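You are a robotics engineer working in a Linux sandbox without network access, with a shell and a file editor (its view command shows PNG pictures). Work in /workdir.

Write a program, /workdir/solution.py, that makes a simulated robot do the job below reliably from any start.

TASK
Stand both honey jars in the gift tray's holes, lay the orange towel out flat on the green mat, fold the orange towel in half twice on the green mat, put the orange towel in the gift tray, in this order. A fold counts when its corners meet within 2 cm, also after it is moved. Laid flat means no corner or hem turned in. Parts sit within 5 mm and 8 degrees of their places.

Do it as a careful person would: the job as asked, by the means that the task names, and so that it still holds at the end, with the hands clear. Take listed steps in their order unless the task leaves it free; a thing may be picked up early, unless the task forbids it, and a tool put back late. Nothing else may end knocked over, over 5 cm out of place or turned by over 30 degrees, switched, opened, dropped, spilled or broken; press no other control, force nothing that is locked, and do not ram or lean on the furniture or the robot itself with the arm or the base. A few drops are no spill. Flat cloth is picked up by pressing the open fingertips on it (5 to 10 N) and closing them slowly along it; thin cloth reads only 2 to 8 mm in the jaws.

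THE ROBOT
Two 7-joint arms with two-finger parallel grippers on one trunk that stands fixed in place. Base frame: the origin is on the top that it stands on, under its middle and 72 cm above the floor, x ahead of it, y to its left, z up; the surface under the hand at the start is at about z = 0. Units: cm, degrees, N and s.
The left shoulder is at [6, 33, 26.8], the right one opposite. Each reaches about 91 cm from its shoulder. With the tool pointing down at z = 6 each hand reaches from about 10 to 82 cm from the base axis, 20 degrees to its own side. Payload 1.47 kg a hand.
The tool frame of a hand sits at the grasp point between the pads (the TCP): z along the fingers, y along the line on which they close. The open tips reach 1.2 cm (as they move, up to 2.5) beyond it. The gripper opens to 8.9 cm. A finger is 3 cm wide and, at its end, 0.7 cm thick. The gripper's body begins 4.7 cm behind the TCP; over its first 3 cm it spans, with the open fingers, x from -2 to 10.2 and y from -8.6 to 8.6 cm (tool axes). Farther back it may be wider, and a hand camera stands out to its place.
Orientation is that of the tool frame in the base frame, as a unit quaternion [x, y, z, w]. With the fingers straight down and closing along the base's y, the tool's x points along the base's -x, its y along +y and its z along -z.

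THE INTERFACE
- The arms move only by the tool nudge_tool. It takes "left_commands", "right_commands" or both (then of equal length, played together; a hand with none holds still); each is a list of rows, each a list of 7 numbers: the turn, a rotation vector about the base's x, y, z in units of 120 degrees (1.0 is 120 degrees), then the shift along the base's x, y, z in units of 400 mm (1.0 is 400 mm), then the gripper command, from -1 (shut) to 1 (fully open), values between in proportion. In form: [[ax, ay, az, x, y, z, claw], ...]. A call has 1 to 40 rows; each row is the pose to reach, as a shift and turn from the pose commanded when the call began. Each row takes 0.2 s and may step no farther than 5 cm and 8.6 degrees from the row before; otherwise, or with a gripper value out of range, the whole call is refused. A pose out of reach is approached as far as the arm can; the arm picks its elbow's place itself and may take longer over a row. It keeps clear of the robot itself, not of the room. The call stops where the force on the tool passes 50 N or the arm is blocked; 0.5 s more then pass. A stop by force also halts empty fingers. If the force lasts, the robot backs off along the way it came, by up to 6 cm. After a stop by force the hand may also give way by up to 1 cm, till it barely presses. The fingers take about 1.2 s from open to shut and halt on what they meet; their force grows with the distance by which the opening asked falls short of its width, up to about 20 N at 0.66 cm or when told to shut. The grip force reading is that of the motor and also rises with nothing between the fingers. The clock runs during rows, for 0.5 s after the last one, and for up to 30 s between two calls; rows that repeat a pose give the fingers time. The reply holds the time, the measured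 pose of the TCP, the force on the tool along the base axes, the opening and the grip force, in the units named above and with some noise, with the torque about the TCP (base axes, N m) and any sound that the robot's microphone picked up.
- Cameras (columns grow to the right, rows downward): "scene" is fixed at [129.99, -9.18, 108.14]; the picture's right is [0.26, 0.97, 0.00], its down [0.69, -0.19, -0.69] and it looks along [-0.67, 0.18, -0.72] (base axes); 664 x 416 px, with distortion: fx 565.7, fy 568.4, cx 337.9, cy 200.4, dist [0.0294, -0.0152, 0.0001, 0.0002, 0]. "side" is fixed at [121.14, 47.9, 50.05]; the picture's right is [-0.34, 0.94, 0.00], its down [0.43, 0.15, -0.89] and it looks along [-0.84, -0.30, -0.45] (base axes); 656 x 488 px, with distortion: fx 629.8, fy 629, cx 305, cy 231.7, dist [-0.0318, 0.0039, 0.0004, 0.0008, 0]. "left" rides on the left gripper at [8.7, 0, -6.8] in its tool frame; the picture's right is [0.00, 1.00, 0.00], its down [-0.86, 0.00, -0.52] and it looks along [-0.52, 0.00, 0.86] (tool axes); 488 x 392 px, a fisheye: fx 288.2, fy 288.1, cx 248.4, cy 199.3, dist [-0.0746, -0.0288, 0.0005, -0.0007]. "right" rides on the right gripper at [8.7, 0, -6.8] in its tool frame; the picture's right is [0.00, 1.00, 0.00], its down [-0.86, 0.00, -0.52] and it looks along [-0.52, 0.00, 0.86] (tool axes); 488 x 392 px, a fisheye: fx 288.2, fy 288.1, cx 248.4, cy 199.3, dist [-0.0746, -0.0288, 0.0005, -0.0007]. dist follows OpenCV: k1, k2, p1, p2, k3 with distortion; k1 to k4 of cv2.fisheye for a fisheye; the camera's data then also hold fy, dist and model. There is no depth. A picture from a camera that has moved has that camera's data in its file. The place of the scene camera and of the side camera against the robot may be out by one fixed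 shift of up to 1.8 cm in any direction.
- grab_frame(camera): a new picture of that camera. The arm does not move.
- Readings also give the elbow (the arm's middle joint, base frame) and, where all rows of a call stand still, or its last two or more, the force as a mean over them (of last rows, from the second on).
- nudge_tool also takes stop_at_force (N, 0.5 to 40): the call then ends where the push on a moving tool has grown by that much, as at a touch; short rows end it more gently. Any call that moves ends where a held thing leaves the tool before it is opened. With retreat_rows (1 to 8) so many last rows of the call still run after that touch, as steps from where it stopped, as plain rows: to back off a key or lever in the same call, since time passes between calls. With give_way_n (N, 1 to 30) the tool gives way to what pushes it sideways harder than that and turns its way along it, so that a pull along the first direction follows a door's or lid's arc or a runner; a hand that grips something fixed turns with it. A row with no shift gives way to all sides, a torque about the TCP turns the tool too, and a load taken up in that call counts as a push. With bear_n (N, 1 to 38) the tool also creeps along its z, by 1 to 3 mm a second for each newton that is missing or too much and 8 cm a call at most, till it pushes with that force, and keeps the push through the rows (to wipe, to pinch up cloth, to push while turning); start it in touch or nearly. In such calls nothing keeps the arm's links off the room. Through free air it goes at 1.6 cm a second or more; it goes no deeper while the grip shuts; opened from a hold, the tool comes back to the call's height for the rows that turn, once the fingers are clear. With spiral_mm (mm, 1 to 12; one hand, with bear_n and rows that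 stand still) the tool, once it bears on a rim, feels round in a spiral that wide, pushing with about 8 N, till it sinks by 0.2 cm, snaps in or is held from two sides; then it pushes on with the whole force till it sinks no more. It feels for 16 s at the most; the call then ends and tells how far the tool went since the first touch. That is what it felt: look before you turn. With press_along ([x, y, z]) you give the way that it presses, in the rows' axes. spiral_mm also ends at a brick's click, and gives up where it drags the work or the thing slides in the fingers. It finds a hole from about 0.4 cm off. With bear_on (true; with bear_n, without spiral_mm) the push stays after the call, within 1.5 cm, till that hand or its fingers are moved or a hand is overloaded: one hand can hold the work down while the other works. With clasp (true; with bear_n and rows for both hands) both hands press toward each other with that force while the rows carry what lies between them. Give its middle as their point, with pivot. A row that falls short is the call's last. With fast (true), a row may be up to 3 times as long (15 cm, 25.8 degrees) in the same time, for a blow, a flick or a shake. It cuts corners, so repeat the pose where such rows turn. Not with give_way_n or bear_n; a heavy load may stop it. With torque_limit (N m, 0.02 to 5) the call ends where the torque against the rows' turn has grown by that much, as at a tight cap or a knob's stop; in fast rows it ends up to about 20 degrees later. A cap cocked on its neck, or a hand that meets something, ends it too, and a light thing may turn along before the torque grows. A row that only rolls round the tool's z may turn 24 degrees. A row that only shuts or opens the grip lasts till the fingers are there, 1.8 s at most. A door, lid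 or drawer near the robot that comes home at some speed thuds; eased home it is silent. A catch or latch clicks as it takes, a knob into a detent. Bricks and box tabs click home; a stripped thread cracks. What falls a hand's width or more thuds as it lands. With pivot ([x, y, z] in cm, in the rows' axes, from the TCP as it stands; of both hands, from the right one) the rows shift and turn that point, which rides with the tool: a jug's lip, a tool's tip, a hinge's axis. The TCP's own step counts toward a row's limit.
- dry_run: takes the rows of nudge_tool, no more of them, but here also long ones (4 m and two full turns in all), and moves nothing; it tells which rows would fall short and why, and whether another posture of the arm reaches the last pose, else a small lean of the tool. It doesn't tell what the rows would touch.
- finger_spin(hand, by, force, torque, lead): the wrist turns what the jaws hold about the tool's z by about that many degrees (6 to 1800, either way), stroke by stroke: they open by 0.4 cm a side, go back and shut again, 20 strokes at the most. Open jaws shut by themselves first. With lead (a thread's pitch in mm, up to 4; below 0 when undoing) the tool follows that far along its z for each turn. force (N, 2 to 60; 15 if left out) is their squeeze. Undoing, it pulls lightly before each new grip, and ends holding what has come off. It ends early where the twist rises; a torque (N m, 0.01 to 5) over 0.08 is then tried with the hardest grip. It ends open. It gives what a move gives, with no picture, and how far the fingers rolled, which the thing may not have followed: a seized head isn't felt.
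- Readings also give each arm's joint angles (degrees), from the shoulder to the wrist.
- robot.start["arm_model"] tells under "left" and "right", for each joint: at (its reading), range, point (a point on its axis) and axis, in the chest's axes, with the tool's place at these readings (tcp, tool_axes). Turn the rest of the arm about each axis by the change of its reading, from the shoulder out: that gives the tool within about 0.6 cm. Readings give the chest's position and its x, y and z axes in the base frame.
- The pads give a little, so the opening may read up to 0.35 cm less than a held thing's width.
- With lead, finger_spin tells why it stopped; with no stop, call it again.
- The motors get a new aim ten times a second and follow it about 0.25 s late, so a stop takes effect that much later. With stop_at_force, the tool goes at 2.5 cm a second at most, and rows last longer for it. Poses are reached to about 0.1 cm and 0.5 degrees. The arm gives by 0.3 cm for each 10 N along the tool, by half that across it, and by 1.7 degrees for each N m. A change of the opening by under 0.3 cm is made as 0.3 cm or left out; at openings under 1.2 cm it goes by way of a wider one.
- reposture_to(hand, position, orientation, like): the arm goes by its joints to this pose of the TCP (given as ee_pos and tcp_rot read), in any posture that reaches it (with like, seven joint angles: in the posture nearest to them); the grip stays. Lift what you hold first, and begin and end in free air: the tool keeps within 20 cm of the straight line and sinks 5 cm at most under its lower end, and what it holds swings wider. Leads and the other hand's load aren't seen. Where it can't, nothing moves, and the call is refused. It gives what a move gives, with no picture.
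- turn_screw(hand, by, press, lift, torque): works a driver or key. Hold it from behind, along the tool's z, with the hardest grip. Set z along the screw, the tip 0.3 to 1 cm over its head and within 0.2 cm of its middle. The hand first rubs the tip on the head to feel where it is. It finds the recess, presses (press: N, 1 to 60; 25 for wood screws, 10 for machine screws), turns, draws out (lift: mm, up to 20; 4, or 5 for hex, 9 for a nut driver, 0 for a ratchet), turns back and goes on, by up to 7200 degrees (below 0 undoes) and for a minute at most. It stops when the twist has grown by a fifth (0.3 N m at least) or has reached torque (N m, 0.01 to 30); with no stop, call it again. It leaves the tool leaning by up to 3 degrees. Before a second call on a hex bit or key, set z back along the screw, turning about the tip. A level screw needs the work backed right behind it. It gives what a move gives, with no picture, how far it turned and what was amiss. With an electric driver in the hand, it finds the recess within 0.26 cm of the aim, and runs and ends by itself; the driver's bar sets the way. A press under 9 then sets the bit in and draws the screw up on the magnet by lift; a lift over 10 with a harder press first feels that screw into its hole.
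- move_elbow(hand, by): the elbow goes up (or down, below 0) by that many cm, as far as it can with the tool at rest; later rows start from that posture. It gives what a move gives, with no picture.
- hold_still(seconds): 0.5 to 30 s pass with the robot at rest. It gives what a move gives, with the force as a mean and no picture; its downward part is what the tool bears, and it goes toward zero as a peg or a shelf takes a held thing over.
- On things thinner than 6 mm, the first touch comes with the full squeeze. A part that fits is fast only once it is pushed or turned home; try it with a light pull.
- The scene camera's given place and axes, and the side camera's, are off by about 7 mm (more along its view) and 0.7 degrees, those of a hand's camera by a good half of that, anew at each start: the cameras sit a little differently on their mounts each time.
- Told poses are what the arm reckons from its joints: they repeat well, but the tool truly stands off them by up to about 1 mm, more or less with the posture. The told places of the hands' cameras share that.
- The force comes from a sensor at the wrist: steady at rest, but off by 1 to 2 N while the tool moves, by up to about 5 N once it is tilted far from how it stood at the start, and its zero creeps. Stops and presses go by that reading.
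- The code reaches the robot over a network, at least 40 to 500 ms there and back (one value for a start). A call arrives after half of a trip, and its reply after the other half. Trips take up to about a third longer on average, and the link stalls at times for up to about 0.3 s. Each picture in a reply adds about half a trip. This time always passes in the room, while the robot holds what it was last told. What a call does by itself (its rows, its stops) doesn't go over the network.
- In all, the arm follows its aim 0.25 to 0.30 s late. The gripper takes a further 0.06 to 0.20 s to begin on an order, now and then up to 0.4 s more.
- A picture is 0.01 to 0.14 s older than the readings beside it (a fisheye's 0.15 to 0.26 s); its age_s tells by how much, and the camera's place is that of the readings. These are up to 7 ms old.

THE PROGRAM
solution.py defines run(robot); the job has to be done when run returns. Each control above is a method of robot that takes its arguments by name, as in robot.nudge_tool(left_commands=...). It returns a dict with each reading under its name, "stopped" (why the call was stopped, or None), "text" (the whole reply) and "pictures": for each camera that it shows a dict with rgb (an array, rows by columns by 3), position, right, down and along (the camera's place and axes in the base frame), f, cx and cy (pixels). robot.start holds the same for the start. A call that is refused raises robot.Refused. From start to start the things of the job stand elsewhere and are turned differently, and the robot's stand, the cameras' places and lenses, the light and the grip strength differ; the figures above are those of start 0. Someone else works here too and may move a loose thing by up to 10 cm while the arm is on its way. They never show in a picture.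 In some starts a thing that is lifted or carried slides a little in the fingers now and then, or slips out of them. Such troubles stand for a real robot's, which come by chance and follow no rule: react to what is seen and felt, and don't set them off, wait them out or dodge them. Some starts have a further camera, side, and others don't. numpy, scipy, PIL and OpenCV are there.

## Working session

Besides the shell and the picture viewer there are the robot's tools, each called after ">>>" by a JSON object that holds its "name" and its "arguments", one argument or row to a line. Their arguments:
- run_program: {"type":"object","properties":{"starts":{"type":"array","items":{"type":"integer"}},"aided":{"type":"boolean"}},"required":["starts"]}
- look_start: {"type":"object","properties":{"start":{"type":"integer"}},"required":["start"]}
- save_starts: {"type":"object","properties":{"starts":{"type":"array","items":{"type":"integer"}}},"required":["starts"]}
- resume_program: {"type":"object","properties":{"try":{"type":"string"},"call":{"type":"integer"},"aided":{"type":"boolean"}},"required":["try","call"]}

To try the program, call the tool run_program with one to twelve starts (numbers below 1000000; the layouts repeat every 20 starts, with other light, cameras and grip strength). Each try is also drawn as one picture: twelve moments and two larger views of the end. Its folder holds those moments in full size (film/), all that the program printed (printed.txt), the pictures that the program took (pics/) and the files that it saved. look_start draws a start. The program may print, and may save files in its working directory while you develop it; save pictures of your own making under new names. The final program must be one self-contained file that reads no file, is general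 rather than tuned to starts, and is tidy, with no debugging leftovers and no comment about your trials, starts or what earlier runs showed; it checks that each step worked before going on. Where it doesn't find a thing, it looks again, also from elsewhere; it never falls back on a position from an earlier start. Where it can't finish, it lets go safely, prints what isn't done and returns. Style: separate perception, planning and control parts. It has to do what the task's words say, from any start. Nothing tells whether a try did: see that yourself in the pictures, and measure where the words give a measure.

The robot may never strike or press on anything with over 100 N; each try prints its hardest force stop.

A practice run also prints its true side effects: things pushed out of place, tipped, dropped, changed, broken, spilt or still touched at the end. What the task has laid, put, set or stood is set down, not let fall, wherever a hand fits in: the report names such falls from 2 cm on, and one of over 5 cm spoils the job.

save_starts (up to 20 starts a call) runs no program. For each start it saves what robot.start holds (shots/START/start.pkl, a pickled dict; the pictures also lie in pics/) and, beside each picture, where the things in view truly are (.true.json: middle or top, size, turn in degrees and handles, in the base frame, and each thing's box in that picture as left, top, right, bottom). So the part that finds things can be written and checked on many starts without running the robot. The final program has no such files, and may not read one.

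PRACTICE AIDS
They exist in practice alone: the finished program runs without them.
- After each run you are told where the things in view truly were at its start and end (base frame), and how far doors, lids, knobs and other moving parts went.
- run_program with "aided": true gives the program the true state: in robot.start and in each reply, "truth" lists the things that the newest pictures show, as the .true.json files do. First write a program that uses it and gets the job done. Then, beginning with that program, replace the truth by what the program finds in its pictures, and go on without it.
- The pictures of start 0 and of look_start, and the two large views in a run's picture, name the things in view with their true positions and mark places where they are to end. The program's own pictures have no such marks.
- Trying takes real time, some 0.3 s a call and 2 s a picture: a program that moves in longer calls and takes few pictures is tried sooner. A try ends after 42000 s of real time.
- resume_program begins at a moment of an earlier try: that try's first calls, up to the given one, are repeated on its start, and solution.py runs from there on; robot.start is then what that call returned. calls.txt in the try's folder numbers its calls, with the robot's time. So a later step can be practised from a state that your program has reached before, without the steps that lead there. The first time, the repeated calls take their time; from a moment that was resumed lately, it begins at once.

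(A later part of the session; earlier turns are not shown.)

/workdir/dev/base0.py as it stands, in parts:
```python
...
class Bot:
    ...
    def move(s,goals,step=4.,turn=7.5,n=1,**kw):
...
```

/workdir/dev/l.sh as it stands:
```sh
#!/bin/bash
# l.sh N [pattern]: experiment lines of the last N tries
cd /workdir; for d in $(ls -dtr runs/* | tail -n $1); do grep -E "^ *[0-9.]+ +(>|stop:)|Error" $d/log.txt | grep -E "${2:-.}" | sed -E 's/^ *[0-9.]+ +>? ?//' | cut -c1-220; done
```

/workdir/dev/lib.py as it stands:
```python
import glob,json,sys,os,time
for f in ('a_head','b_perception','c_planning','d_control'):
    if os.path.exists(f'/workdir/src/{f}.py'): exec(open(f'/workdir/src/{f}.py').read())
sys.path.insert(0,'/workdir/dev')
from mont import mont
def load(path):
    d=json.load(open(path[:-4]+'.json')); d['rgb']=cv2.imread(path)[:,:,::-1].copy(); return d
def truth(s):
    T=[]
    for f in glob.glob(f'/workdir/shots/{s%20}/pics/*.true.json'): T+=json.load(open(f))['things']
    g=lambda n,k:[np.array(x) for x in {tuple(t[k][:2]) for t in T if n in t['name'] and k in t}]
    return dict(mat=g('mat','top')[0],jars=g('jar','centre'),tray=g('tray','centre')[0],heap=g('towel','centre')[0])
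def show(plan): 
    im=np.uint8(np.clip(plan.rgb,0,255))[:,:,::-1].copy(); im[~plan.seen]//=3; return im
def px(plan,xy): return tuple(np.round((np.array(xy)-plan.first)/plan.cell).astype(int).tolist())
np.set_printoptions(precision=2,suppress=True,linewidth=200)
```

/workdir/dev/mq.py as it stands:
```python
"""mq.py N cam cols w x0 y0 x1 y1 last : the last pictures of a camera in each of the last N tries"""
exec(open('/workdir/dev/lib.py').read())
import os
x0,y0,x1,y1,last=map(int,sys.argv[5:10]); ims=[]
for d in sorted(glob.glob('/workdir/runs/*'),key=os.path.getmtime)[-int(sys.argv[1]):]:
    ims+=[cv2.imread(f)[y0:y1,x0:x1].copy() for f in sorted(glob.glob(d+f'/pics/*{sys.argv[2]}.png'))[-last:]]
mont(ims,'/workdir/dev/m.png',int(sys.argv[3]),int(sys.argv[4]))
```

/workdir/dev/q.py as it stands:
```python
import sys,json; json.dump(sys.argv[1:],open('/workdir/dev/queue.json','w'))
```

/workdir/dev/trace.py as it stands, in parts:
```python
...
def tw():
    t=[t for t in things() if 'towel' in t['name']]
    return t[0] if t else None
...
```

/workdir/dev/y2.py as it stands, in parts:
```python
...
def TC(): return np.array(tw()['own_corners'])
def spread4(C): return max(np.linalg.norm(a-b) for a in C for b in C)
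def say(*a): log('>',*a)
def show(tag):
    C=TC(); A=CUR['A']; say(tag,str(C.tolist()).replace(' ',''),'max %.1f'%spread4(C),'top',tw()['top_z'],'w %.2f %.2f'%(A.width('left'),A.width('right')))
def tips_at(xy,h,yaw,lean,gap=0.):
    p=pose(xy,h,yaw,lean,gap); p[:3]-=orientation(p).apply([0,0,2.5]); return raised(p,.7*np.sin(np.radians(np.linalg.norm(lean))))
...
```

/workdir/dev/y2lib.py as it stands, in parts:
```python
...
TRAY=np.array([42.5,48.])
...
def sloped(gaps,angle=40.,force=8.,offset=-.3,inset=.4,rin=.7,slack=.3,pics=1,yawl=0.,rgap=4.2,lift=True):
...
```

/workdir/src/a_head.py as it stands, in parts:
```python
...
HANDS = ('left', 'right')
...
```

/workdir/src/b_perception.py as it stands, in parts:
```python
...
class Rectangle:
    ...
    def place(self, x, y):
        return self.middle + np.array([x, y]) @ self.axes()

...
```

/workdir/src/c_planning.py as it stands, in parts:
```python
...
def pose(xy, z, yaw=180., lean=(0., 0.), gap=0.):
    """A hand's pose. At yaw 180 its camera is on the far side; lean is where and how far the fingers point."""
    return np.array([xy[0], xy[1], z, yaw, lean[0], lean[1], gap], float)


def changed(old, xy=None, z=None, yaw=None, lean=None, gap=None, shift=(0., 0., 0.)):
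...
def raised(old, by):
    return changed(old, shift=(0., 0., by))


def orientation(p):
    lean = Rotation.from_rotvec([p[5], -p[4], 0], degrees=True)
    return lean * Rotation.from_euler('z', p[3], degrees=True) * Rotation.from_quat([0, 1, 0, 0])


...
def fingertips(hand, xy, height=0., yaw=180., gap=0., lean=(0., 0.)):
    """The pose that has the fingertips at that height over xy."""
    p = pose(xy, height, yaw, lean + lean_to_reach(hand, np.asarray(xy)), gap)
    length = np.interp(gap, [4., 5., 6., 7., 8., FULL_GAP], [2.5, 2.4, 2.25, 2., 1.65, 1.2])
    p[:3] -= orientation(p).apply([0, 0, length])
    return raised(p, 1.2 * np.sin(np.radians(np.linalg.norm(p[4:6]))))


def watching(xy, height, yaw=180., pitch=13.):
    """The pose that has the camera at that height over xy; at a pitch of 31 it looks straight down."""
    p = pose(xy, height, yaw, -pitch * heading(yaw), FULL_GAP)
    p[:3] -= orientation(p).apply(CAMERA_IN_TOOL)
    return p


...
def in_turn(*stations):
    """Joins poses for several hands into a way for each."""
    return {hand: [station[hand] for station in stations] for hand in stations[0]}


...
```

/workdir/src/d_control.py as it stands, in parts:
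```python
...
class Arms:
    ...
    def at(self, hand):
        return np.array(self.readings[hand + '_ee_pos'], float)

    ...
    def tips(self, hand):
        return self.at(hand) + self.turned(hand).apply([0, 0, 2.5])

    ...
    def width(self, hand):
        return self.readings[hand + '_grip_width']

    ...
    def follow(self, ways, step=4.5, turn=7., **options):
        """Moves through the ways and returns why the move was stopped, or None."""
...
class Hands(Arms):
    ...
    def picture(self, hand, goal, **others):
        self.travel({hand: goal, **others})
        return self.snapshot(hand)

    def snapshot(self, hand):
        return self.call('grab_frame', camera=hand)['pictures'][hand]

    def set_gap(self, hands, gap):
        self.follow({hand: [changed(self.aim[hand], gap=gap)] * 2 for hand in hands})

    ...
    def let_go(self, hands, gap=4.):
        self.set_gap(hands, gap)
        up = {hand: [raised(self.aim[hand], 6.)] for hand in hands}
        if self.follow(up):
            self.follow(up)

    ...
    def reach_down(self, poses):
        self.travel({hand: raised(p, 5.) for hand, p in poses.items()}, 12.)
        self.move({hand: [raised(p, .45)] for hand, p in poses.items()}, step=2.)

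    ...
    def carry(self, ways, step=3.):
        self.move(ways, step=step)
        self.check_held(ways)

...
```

>>> {"name": "resume_program", "arguments": {
  "try": "033_start1",
  "call": 118,
  "aided": true
}}

```text
start 1: the program ran to its end; ended at 310 s after 15 calls; force stops 0; side effects: gift towel is still touched; picture: runs/056_start1/film.png
truly, at the start (base frame, cm): little honey jar middle [32.7, 19.0, 3.8], turned 65.0 degrees; little honey jar middle [39.1, 28.3, 3.8], turned 114.0 degrees; orange towel middle [44.5, -22.0, 2.1], its own corners [[33.7, -31.2, 0.6], [35.2, -22.8, 0.1], [56.4, -16.7, 0.7], [40.2, -26.2, 5.6]], 20% lying open; green mat top [35.0, 10.5, 0.0], turned 90.0 degrees; gift tray top [42.5, 48.0, 0.5], turned 90.0 degrees; gift tray middle [39.0, 48.0, 1.8], turned 90.0 degrees
truly, at the end (base frame, cm): little honey jar middle [24.8, 40.8, 4.3], turned 114.0 degrees; little honey jar middle [24.9, 54.8, 4.3], turned 157.0 degrees; orange towel middle [43.0, 2.5, 8.4], its own corners [[38.4, 9.0, 0.1], [41.7, -4.5, 1.0], [30.8, 1.1, 2.9], [31.1, 3.0, 3.0]], 15% lying open; green mat top [35.0, 10.5, 0.0], turned 90.0 degrees; gift tray top [42.5, 48.0, 0.5], turned 90.0 degrees
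```

```bash
cd /workdir; dev/l.sh 2; python3 dev/mq.py 2 left 5 230 178 160 318 290 5
```

```text
sloped([4.2,2.7,1.2])
g4.2 top 0.5 0.2 bot 0.5 0.3 dx 2.8 w 4.20 0.31 [-0.4, -0.3, -0.8]
g2.7 top 1.2 0.8 bot 1.2 0.8 dx 2.4 w 2.69 0.31 [-0.3, -0.2, -0.3]
g1.2 top 1.8 1.4 bot 1.8 1.4 dx 2.1 w 1.25 0.31 [-0.2, 0.1, -0.4]
g0.0 top 2.0 1.7 bot 2.0 1.5 dx 2.0 w 0.41 0.31 [-0.2, -0.4, -0.5]
hang top 13.5 13.8 bot 13.9 14.1 w 0.41 0.31
sloped([4.2,2.7,1.2],angle=55,inset=-.3,offset=0.)
g4.2 top 0.8 2.1 bot 0.8 2.1 dx 4.8 w 4.20 0.31 [-0.4, -0.4, -1.6]
g2.7 top 1.3 2.4 bot 1.4 2.4 dx 4.5 w 2.71 0.31 [-0.3, -0.2, -1.1]
g1.2 top 1.9 2.8 bot 1.4 2.6 dx 4.1 w 1.20 0.31 [-0.1, -0.5, -1.1]
g0.0 top 2.0 2.9 bot 1.4 2.7 dx 4.0 w 0.31 0.31 [-0.3, -0.4, -1.1]
hang top 14.0 14.1 bot 16.9 16.0 w 0.29 0.31
```

View /workdir/dev/m.png

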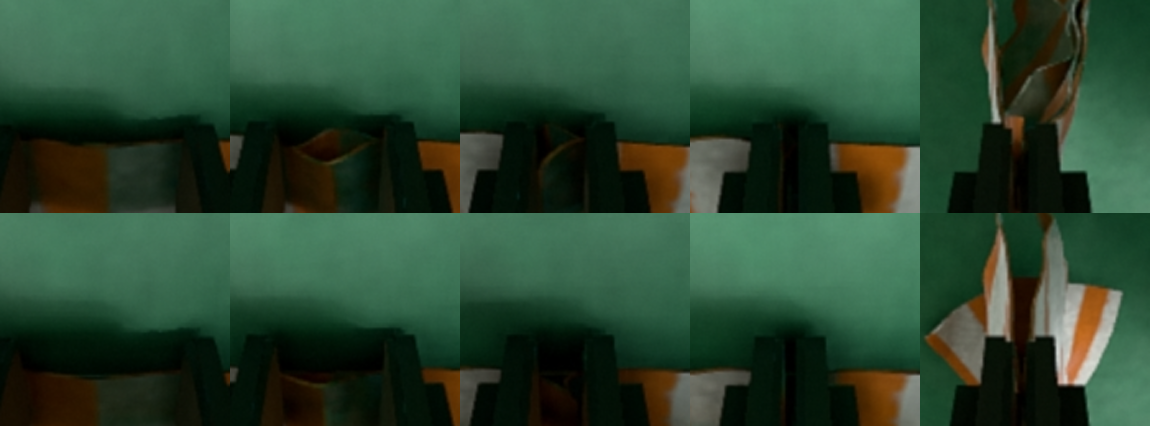

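```bash
cd /workdir
python3 dev/q.py "sloped([4.2,2.7,1.2],inset=1.3,pics=0)" "sloped([4.2,2.7,1.2],inset=2.1,offset=.1,pics=0)" "sloped([4.4,2.7,1.4],inset=.8,offset=-.7,pics=0)"
```

```text
(no output)
```

>>> {"name": "resume_program", "arguments": {
  "try": "033_start1",
  "call": 118,
  "aided": true
}}

```text
start 1: the program ran to its end; ended at 309 s after 10 calls; force stops 0; side effects: gift towel is still touched; picture: runs/057_start1/film.png
truly, at the start (base frame, cm): little honey jar middle [32.7, 19.0, 3.8], turned 65.0 degrees; little honey jar middle [39.1, 28.3, 3.8], turned 114.0 degrees; orange towel middle [44.5, -22.0, 2.1], its own corners [[33.7, -31.2, 0.6], [35.2, -22.8, 0.1], [56.4, -16.7, 0.7], [40.2, -26.2, 5.6]], 20% lying open; green mat top [35.0, 10.5, 0.0], turned 90.0 degrees; gift tray top [42.5, 48.0, 0.5], turned 90.0 degrees; gift tray middle [39.0, 48.0, 1.8], turned 90.0 degrees
truly, at the end (base frame, cm): little honey jar middle [24.8, 40.8, 4.3], turned 114.0 degrees; little honey jar middle [24.9, 54.8, 4.3], turned 157.0 degrees; orange towel middle [42.9, 2.1, 8.4], its own corners [[39.0, 8.7, 0.1], [40.4, -4.5, 1.0], [30.6, 0.3, 3.1], [31.1, 2.3, 3.1]], 14% lying open; green mat top [35.0, 10.5, 0.0], turned 90.0 degrees; gift tray top [42.5, 48.0, 0.5], turned 90.0 degrees
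```

>>> {"name": "resume_program", "arguments": {
  "try": "033_start1",
  "call": 118,
  "aided": true
}}

```text
start 1: the program ran to its end; ended at 310 s after 10 calls; force stops 0; side effects: gift towel is still touched; picture: runs/058_start1/film.png
truly, at the start (base frame, cm): little honey jar middle [32.7, 19.0, 3.8], turned 65.0 degrees; little honey jar middle [39.1, 28.3, 3.8], turned 114.0 degrees; orange towel middle [44.5, -22.0, 2.1], its own corners [[33.7, -31.2, 0.6], [35.2, -22.8, 0.1], [56.4, -16.7, 0.7], [40.2, -26.2, 5.6]], 20% lying open; green mat top [35.0, 10.5, 0.0], turned 90.0 degrees; gift tray top [42.5, 48.0, 0.5], turned 90.0 degrees; gift tray middle [39.0, 48.0, 1.8], turned 90.0 degrees
truly, at the end (base frame, cm): little honey jar middle [24.8, 40.8, 4.3], turned 114.0 degrees; little honey jar middle [24.9, 54.8, 4.3], turned 157.0 degrees; orange towel middle [43.1, 2.7, 8.4], its own corners [[39.9, 10.6, 0.1], [39.0, -4.2, 0.8], [30.7, 1.4, 3.1], [31.4, 1.8, 3.1]], 14% lying open; green mat top [35.0, 10.5, 0.0], turned 90.0 degrees; gift tray top [42.5, 48.0, 0.5], turned 90.0 degrees
```

>>> {"name": "resume_program", "arguments": {
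  "try": "033_start1",
  "call": 118,
  "aided": true
}}

```text
start 1: the program ran to its end; ended at 301 s after 6 calls; force stops 0; side effects: gift towel is still touched; picture: runs/059_start1/film.png
truly, at the start (base frame, cm): little honey jar middle [32.7, 19.0, 3.8], turned 65.0 degrees; little honey jar middle [39.1, 28.3, 3.8], turned 114.0 degrees; orange towel middle [44.5, -22.0, 2.1], its own corners [[33.7, -31.2, 0.6], [35.2, -22.8, 0.1], [56.4, -16.7, 0.7], [40.2, -26.2, 5.6]], 20% lying open; green mat top [35.0, 10.5, 0.0], turned 90.0 degrees; gift tray top [42.5, 48.0, 0.5], turned 90.0 degrees; gift tray middle [39.0, 48.0, 1.8], turned 90.0 degrees
truly, at the end (base frame, cm): little honey jar middle [24.8, 40.8, 4.3], turned 114.0 degrees; little honey jar middle [24.9, 54.8, 4.3], turned 157.0 degrees; orange towel middle [40.7, 2.6, 0.2], its own corners [[30.5, 18.2, 0.1], [31.4, -13.2, 0.3], [31.4, -13.1, 1.2], [30.4, 17.8, 0.3]], 50% lying open; green mat top [35.0, 10.5, 0.0], turned 90.0 degrees; gift tray top [42.5, 48.0, 0.5], turned 90.0 degrees; mating hive middle [15.8, 2.0, -24.8], turned 90.0 degrees; feed hole cork middle [31.5, -6.0, -30.0], turned 90.0 degrees; hive board middle [23.5, 2.0, -30.9], turned 90.0 degrees; hive feeder middle [32.0, 23.2, -26.3], turned 90.0 degrees; crown board middle [32.9, -25.5, -29.8], turned 90.0 degrees; hive roof middle [16.0, -25.5, -27.4], turned 90.0 degrees; vent slide middle [29.2, 34.5, -28.6], turned 90.0 degrees
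```

```bash
cd /workdir; dev/l.sh 3 'sloped|g0|hang'
```

```text
sloped([4.2,2.7,1.2],inset=1.3,pics=0)
g0.0 top 1.8 1.4 bot 1.2 0.5 dx 2.0 w 0.29 0.31 [-0.1, -0.4, 0.0]
hang top 13.9 13.9 bot 16.9 16.0 w 0.29 0.31
sloped([4.2,2.7,1.2],inset=2.1,offset=.1,pics=0)
g0.0 top 1.5 1.7 bot 0.7 0.9 dx 2.2 w 0.29 0.31 [-0.1, -0.2, 0.0]
hang top 13.9 13.9 bot 16.9 16.2 w 0.29 0.31
sloped([4.4,2.7,1.4],inset=.8,offset=-.7,pics=0)
```

```bash
cd /workdir && dev/l.sh 1 | tail -2; python3 dev/q.py "ridge([4.4,1.2],rows=6,force=26.,yawl=0.,offset=-.3,inset=1.,pics=1)" "ridge([4.8,1.6],rows=6,force=19.,yawl=0.,offset=-.3,inset=.6,pics=1)"
```

```text
stop: stopped in row 3 (right hand): the held thing left the tool; the commanded pose is now the measured one l[31.2,1.7,2.7] w4.37 r[50.2,1.7,7.1] w0.00 goal [ 47.2   1.9  13.6 180.    0.    0.1   0. ] [-11  49  61 102 
!! stopped in row 3 (right hand): the held thing left the tool; the commanded pose is now the measured one
```

>>> {"name": "resume_program", "arguments": {
  "try": "033_start1",
  "call": 118,
  "aided": true
}}

```text
start 1: the program ran to its end; ended at 305 s after 12 calls; force stops 0; side effects: gift towel is still touched; picture: runs/060_start1/film.png
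truly, at the start (base frame, cm): little honey jar middle [32.7, 19.0, 3.8], turned 65.0 degrees; little honey jar middle [39.1, 28.3, 3.8], turned 114.0 degrees; orange towel middle [44.5, -22.0, 2.1], its own corners [[33.7, -31.2, 0.6], [35.2, -22.8, 0.1], [56.4, -16.7, 0.7], [40.2, -26.2, 5.6]], 20% lying open; green mat top [35.0, 10.5, 0.0], turned 90.0 degrees; gift tray top [42.5, 48.0, 0.5], turned 90.0 degrees; gift tray middle [39.0, 48.0, 1.8], turned 90.0 degrees
truly, at the end (base frame, cm): little honey jar middle [24.8, 40.8, 4.3], turned 114.0 degrees; little honey jar middle [24.9, 54.8, 4.3], turned 157.0 degrees; orange towel middle [42.3, 1.9, 8.0], its own corners [[34.6, 4.9, 0.1], [36.7, -4.6, 0.8], [30.5, 0.7, 2.8], [31.4, 1.0, 3.1]], 12% lying open; green mat top [35.0, 10.5, 0.0], turned 90.0 degrees; gift tray top [42.5, 48.0, 0.5], turned 90.0 degrees
```

>>> {"name": "resume_program", "arguments": {
  "try": "033_start1",
  "call": 118,
  "aided": true
}}

```text
start 1: the program ran to its end; ended at 307 s after 12 calls; force stops 0; side effects: gift towel is still touched; picture: runs/061_start1/film.png
truly, at the start (base frame, cm): little honey jar middle [32.7, 19.0, 3.8], turned 65.0 degrees; little honey jar middle [39.1, 28.3, 3.8], turned 114.0 degrees; orange towel middle [44.5, -22.0, 2.1], its own corners [[33.7, -31.2, 0.6], [35.2, -22.8, 0.1], [56.4, -16.7, 0.7], [40.2, -26.2, 5.6]], 20% lying open; green mat top [35.0, 10.5, 0.0], turned 90.0 degrees; gift tray top [42.5, 48.0, 0.5], turned 90.0 degrees; gift tray middle [39.0, 48.0, 1.8], turned 90.0 degrees
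truly, at the end (base frame, cm): little honey jar middle [24.8, 40.8, 4.3], turned 114.0 degrees; little honey jar middle [24.9, 54.8, 4.3], turned 157.0 degrees; orange towel middle [40.3, 2.1, 10.2], its own corners [[29.8, 2.8, 3.1], [30.9, 1.1, 3.1], [30.1, 0.3, 3.5], [29.8, 3.3, 3.9]], 6% lying open; green mat top [35.0, 10.5, 0.0], turned 90.0 degrees; gift tray top [42.5, 48.0, 0.5], turned 90.0 degrees
```

```bash
cd /workdir; dev/l.sh 2; python3 dev/mq.py 2 left 4 230 178 160 318 290 4
```

```text
ridge([4.4,1.2],rows=6,force=26.,yawl=0.,offset=-.3,inset=1.,pics=1)
g4.4 top 0.1 0.0 bot -0.0 0.0 w 4.61 4.63 F 26 26
g1.2 top 2.1 1.1 bot 2.0 1.0 w 1.37 1.27 F 26 27
g0.0 top 2.2 1.5 bot 2.1 1.0 w 0.31 0.36 F 17 18
hang top 13.8 14.1 bot 16.8 16.1 w 0.29 0.36
ridge([4.8,1.6],rows=6,force=19.,yawl=0.,offset=-.3,inset=.6,pics=1)
g4.8 top 0.1 0.0 bot 0.1 0.0 w 4.97 4.97 F 20 19
g1.6 top 2.0 1.1 bot 2.0 1.1 w 1.68 1.73 F 18 18
g0.0 top 2.5 1.7 bot 2.4 1.5 w 0.31 0.31 F 8 13
hang top 13.2 13.6 bot 14.0 14.1 w 0.31 0.31
```

View /workdir/dev/m.png

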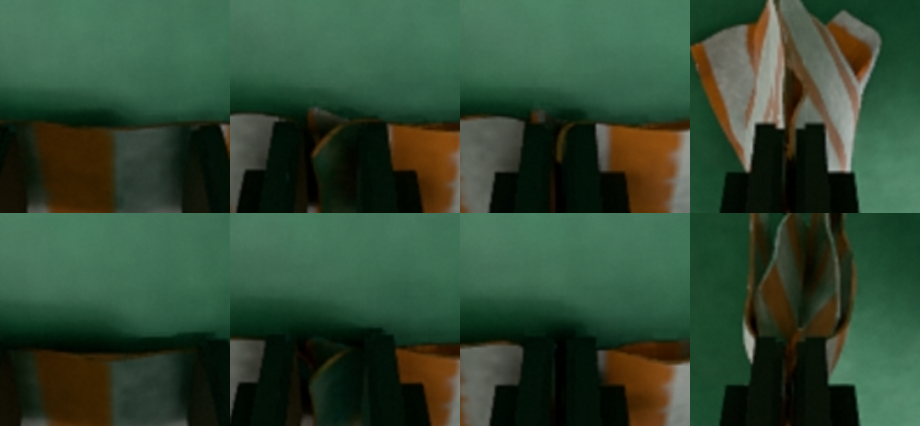

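```bash
cd /workdir && cat >> dev/y2lib.py <<'E'
def staged(stages,rise=.3,offset=-.3,inset=1.2,rin=1.4,pics=1,yawl=0.,lift=True):
    C0=TC(); y=C0[:,1].mean()+offset; x=C0[:,0].mean()
    P=lambda g,z:{'left':fingertips('left',(x+inset,y),z,yawl,g),'right':fingertips('right',(x+21.7-rin,y),z,180.,g)}
    def note(g):
        d=(TC()-C0)[:,1]
        say('g%.1f top %.1f %.1f bot %.1f %.1f w %.2f %.2f'%(g,-d[3],d[2],-d[0],d[1],H.width('left'),H.width('right')),'y %.2f %.2f z %.2f'%(H.at('left')[1]-y,H.at('right')[1]-y,H.at('left')[2]))
        if pics: H.snapshot('left')
    for n,(a,b,F) in enumerate(stages):
        if n: H.move(in_turn({h:raised(H.aim[h],.8) for h in HANDS},P(a,1.),P(a,1.),P(a,.45)))
        else: H.reach_down(P(a,0.))
        H.follow({h:[changed(H.aim[h],gap=g) for g in np.linspace(a,b,2+int((a-b)/.6))] for h in HANDS},bear_n=F); note(b)
    H.move({h:[raised(H.aim[h],rise)] for h in HANDS})
    H.set_gap(HANDS,0.); note(0)
    if lift:
        H.move({h:[raised(H.aim[h],17.)]*4 for h in HANDS},step=2.5); z=H.tips('left')[2]-TC()[:,2]
        say('hang top %.1f %.1f bot %.1f %.1f w %.2f %.2f'%(z[3],z[2],z[0],z[1],H.width('left'),H.width('right')))
        if pics: H.snapshot('left')
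E
python3 dev/q.py "staged([(3.8,2.9,4),(6.5,3.9,8)])" "staged([(3.8,2.9,4),(7.6,5.,7)],offset=0.)"
```

```text
(no output)
```

>>> {"name": "resume_program", "arguments": {
  "try": "033_start1",
  "call": 118,
  "aided": true
}}

```text
start 1: the program ran to its end; ended at 304 s after 13 calls; force stops 0; side effects: gift towel is still touched; picture: runs/062_start1/film.png
truly, at the start (base frame, cm): little honey jar middle [32.7, 19.0, 3.8], turned 65.0 degrees; little honey jar middle [39.1, 28.3, 3.8], turned 114.0 degrees; orange towel middle [44.5, -22.0, 2.1], its own corners [[33.7, -31.2, 0.6], [35.2, -22.8, 0.1], [56.4, -16.7, 0.7], [40.2, -26.2, 5.6]], 20% lying open; green mat top [35.0, 10.5, 0.0], turned 90.0 degrees; gift tray top [42.5, 48.0, 0.5], turned 90.0 degrees; gift tray middle [39.0, 48.0, 1.8], turned 90.0 degrees
truly, at the end (base frame, cm): little honey jar middle [24.8, 40.8, 4.3], turned 114.0 degrees; little honey jar middle [24.9, 54.8, 4.3], turned 157.0 degrees; orange towel middle [40.8, 2.2, 11.7], its own corners [[32.4, 2.8, 1.7], [31.1, 1.4, 4.9], [30.6, 1.2, 5.0], [30.5, 3.4, 5.2]], 6% lying open; green mat top [35.0, 10.5, 0.0], turned 90.0 degrees; gift tray top [42.5, 48.0, 0.5], turned 90.0 degrees
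```

>>> {"name": "resume_program", "arguments": {
  "try": "033_start1",
  "call": 118,
  "aided": true
}}

```text
start 1: the program ran to its end; ended at 302 s after 13 calls; force stops 0; side effects: gift towel is still touched; picture: runs/063_start1/film.png
truly, at the start (base frame, cm): little honey jar middle [32.7, 19.0, 3.8], turned 65.0 degrees; little honey jar middle [39.1, 28.3, 3.8], turned 114.0 degrees; orange towel middle [44.5, -22.0, 2.1], its own corners [[33.7, -31.2, 0.6], [35.2, -22.8, 0.1], [56.4, -16.7, 0.7], [40.2, -26.2, 5.6]], 20% lying open; green mat top [35.0, 10.5, 0.0], turned 90.0 degrees; gift tray top [42.5, 48.0, 0.5], turned 90.0 degrees; gift tray middle [39.0, 48.0, 1.8], turned 90.0 degrees
truly, at the end (base frame, cm): little honey jar middle [24.8, 40.8, 4.3], turned 114.0 degrees; little honey jar middle [24.9, 54.8, 4.3], turned 157.0 degrees; orange towel middle [40.8, 2.3, 11.3], its own corners [[29.4, 2.6, 4.6], [33.2, 1.0, 1.7], [32.5, 1.1, 3.3], [28.9, 3.1, 6.8]], 7% lying open; green mat top [35.0, 10.5, 0.0], turned 90.0 degrees; gift tray top [42.5, 48.0, 0.5], turned 90.0 degrees
```

```bash
cd /workdir; dev/l.sh 2; python3 dev/mq.py 2 left 4 260 168 170 328 290 4
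```

```text
staged([(3.8,2.9,4),(6.5,3.9,8)])
g2.9 top 0.6 0.4 bot 0.5 0.4 w 2.88 2.83 y -0.02 0.03 z 2.78
g3.9 top 1.8 0.9 bot 1.7 0.9 w 3.96 3.89 y -0.20 0.19 z 2.67
g0.0 top 3.1 2.7 bot 1.9 2.6 w 0.41 0.43 y -0.13 0.09 z 2.91
hang top 12.3 12.5 bot 15.8 12.6 w 0.41 0.43
staged([(3.8,2.9,4),(7.6,5.,7)],offset=0.)
g2.9 top 0.7 0.3 bot 0.6 0.3 w 2.88 2.88 y -0.08 0.00 z 2.80
g5.0 top 2.3 0.4 bot 2.2 0.5 w 4.99 4.97 y -0.11 0.06 z 2.56
g0.0 top 3.7 2.0 bot 3.1 1.2 w 1.87 1.85 y -0.01 0.15 z 2.86
hang top 10.4 14.0 bot 12.7 15.6 w 0.43 0.43
```

View /workdir/dev/m.png

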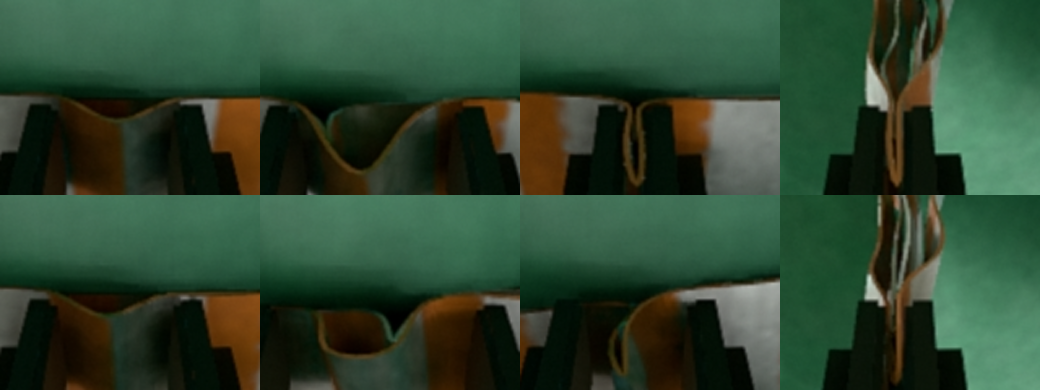

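```bash
cd /workdir
cat >> dev/y2lib.py <<'E'
def turnflat(pic=False):
    C=TC()[:,:2].mean(0); a=np.array([*(C-[7.8,10.9]),180.]); b=np.array([TRAY[0],TRAY[1]-29.,90.])
    st=lambda k,z:{h:fingertips(h,Rectangle((a+k*(b-a))[:2],(a+k*(b-a))[2],0).place(1.,s),z,270.-90*k) for h,s in (('left',-8.),('right',8.))}
    H.reach_down(st(0,0.))
    H.follow(in_turn(dict(H.aim),*[st(k,.3) for k in np.linspace(0,1,10)[1:]]),step=1.5,bear_n=3.)
    H.move({h:[raised(H.aim[h],6.)] for h in HANDS}); show('flat')
    H.move({'right':[changed(H.aim['right'],shift=(0,-15,5))]})
def rel(tag):
    C=TC(); d=C-C[3]; say(tag,'x',d[[2,1,0],0],'y',d[[2,1,0],1],'z',d[[2,1,0],2],'max %.1f'%spread4(C),'at',C[3],'top',tw()['top_z'],'w %.2f'%H.width('left'))
def on_finger(y,z,roll,gap,yaw=180.):
    """the inner (minus y) finger's inner edge at y,z; roll>0 raises the outer finger"""
    p=pose((TRAY[0],y),z,yaw,(0,roll),gap); L=np.interp(gap,[4,5,6,7,8],[2.5,2.4,2.25,2.,1.65])
    p[:3]-=orientation(p).apply([0,0,L])-gap/2*np.array([0,np.cos(np.radians(roll)),np.sin(np.radians(roll))]); return p
WAY=((-9,5,25),(-3,9,35),(3,10,45),(8,8,45),(13,5,40),(16,1.8,25))
def scoop(steps,way=WAY,force=4.,spine=None,pics=1):
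    """steps: (inner finger's distance from the spine as it lay, roll, gap)"""
    s=spine or TC()[2,1]+15.6; d,r,g=steps[0]
    H.reach_down({'left':on_finger(s-d,.5,r,g)})
    for d,r,g in steps:
        H.follow({'left':[H.aim['left'],(H.aim['left']+on_finger(s-d,.5,r,g))/2,on_finger(s-d,.5,r,g)]},turn=4.,bear_n=force,press_along=[0,0,-1])
        if pics: H.snapshot('left')
    H.follow({'left':[changed(raised(H.aim['left'],.2),gap=0.)]*2}); rel('shut')
    if pics: H.snapshot('left')
    carry_in(way,pics)
def carry_in(way,pics=1):
    for n,(y,h,roll) in enumerate(way):
        H.carry({'left':[tips_at((TRAY[0],TRAY[1]-10.6+y),h,180.,(0,-roll))]},step=2.)
        if n in(1,len(way)-1): rel('way')
        if n==1 and pics: H.snapshot('left')
    H.let_go(['left'],3.); rel('PACK')
    H.picture('left',watching(TRAY,25.,180.,25.))
E
tail -6 runs/042_start1/calls.txt; python3 dev/q.py "turnflat();scoop([(2.4,-6,3.6),(2.4,-8,2.2),(2.4,15,1.7),(2.4,25,1.)])"
```

```text
129 309.6 s nudge_tool
130 310.6 s nudge_tool
131 316.6 s nudge_tool
132 316.7 s grab_frame
133 322.1 s nudge_tool
134 322.2 s grab_frame
```

>>> {"name": "resume_program", "arguments": {
  "try": "042_start1",
  "call": 130,
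  "aided": true
}}

```text
start 1: the program ran to its end; ended at 360 s after 22 calls; force stops 0; side effects: none; picture: runs/064_start1/film.png
truly, at the start (base frame, cm): little honey jar middle [32.7, 19.0, 3.8], turned 65.0 degrees; little honey jar middle [39.1, 28.3, 3.8], turned 114.0 degrees; orange towel middle [44.5, -22.0, 2.1], its own corners [[33.7, -31.2, 0.6], [35.2, -22.8, 0.1], [56.4, -16.7, 0.7], [40.2, -26.2, 5.6]], 20% lying open; green mat top [35.0, 10.5, 0.0], turned 90.0 degrees; gift tray top [42.5, 48.0, 0.5], turned 90.0 degrees; gift tray middle [39.0, 48.0, 1.8], turned 90.0 degrees
truly, at the end (base frame, cm): little honey jar middle [24.8, 40.8, 4.3], turned 114.0 degrees; little honey jar middle [24.9, 54.8, 4.3], turned 157.0 degrees; orange towel middle [45.3, 3.3, 0.3], its own corners [[53.0, 13.4, 0.6], [52.5, 13.7, 0.7], [52.4, 13.6, 0.1], [52.4, 13.5, 1.1]], 26% lying open; green mat top [35.0, 10.5, 0.0], turned 90.0 degrees; gift tray top [42.5, 48.0, 0.5], turned 90.0 degrees
```

```bash
cd /workdir; dev/l.sh 1; python3 dev/mq.py 1 left 4 280 128 100 368 310 7
```

```text
turnflat();scoop([(2.4,-6,3.6),(2.4,-8,2.2),(2.4,15,1.7),(2.4,25,1.)])
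stop: fell short l[43.3,10.4,7.4] w0.00 r[44.7,-5.6,7.8] w0.00 goal [ 43.8  10.7   7.5 270.    0.    0.    0. ] [ 43.8  -5.3   7.5 270.    0.    0.    0. ] [112  69 -90 130  74  75  72] [ 160  -26 -123  124  -29   47  -3
stop: fell short l[43.0,10.2,7.4] w0.00 r[44.5,-5.7,7.5] w0.00 goal [ 43.8  10.7   7.5 270.    0.    0.    0. ] [ 43.8  -5.3   7.5 270.    0.    0.    0. ] [ 28   8   4 137  -2  35 121] [ 12  16  24 125  -9  42 -44]
stop: fell short l[43.0,10.3,7.4] w0.00 r[44.5,-5.6,7.4] w0.00 goal [ 43.8  10.7   7.5 270.    0.    0.    0. ] [ 43.8  -5.3   7.5 270.    0.    0.    0. ] [ 27   8   5 137  -3  34 122] [ 11  17  24 125 -10  42 -44]
!! fell shortTraceback (most recent call last):
  File "/workdir/dev/mq.py", line 7, in <module>
    mont(ims,'/workdir/dev/m.png',int(sys.argv[3]),int(sys.argv[4]))
    ~~~~^^^^^^^^^^^^^^^^^^^^^^^^^^^^^^^^^^^^^^^^^^^^^^^^^^^^^^^^^^^^
  File "/workdir/dev/mont.py", line 15, in mont
    cv2.imwrite(out,np.vstack(rows))
                    ~~~~~~~~~^^^^^^
    return _nx.concatenate(arrs, 0, dtype=dtype, casting=casting)
           ~~~~~~~~~~~~~~~^^^^^^^^^^^^^^^^^^^^^^^^^^^^^^^^^^^^^^^
ValueError: need at least one array to concatenate
```

View /workdir/dev/m.png

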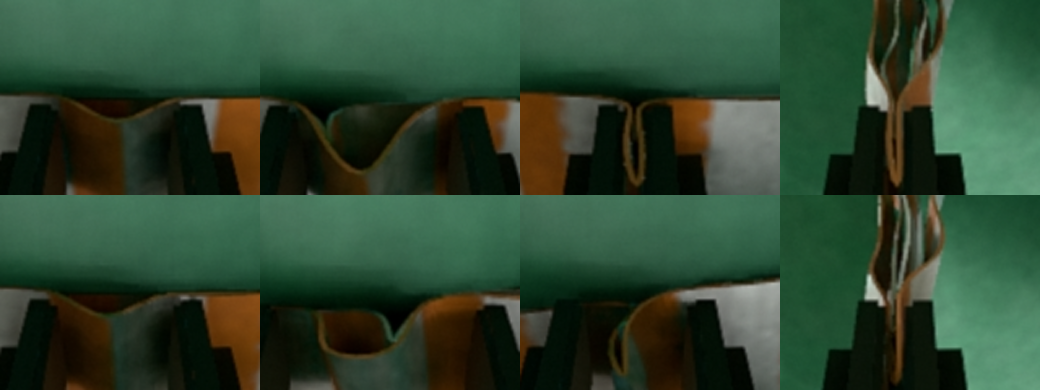

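```bash
cd /workdir && ls && wc -l src/*.py dev/*.py
```

```text
data.jsonl
dev
log.txt
pics
runs
shots
solution.py
src
start0
    55 src/a_head.py
   307 src/b_perception.py
   142 src/c_planning.py
   205 src/d_control.py
   319 src/e_job.py
   167 dev/base0.py
    22 dev/cam.py
    21 dev/e1.py
    12 dev/e10.py
    20 dev/e11.py
    21 dev/e12.py
    14 dev/e13.py
    21 dev/e14.py
    15 dev/e15.py
    13 dev/e16.py
    19 dev/e17.py
    26 dev/e2.py
    21 dev/e3.py
    18 dev/e4.py
    16 dev/e5.py
    32 dev/e6.py
    27 dev/e7.py
    17 dev/e8.py
    14 dev/e9.py
     5 dev/ed.py
    16 dev/lib.py
     6 dev/lp.py
    17 dev/mont.py
     7 dev/mq.py
    17 dev/pv.py
     1 dev/q.py
    33 dev/s.py
    17 dev/s2.py
     5 dev/sq.py
    14 dev/st.py
    16 dev/t1.py
    11 dev/t2.py
    26 dev/t3.py
    14 dev/t4.py
    10 dev/t5.py
    81 dev/trace.py
    51 dev/x1.py
    39 dev/x2.py
    17 dev/x3.py
    65 dev/y1.py
    18 dev/y2.py
   140 dev/y2lib.py
    11 dev/zc.py
  2181 total
```

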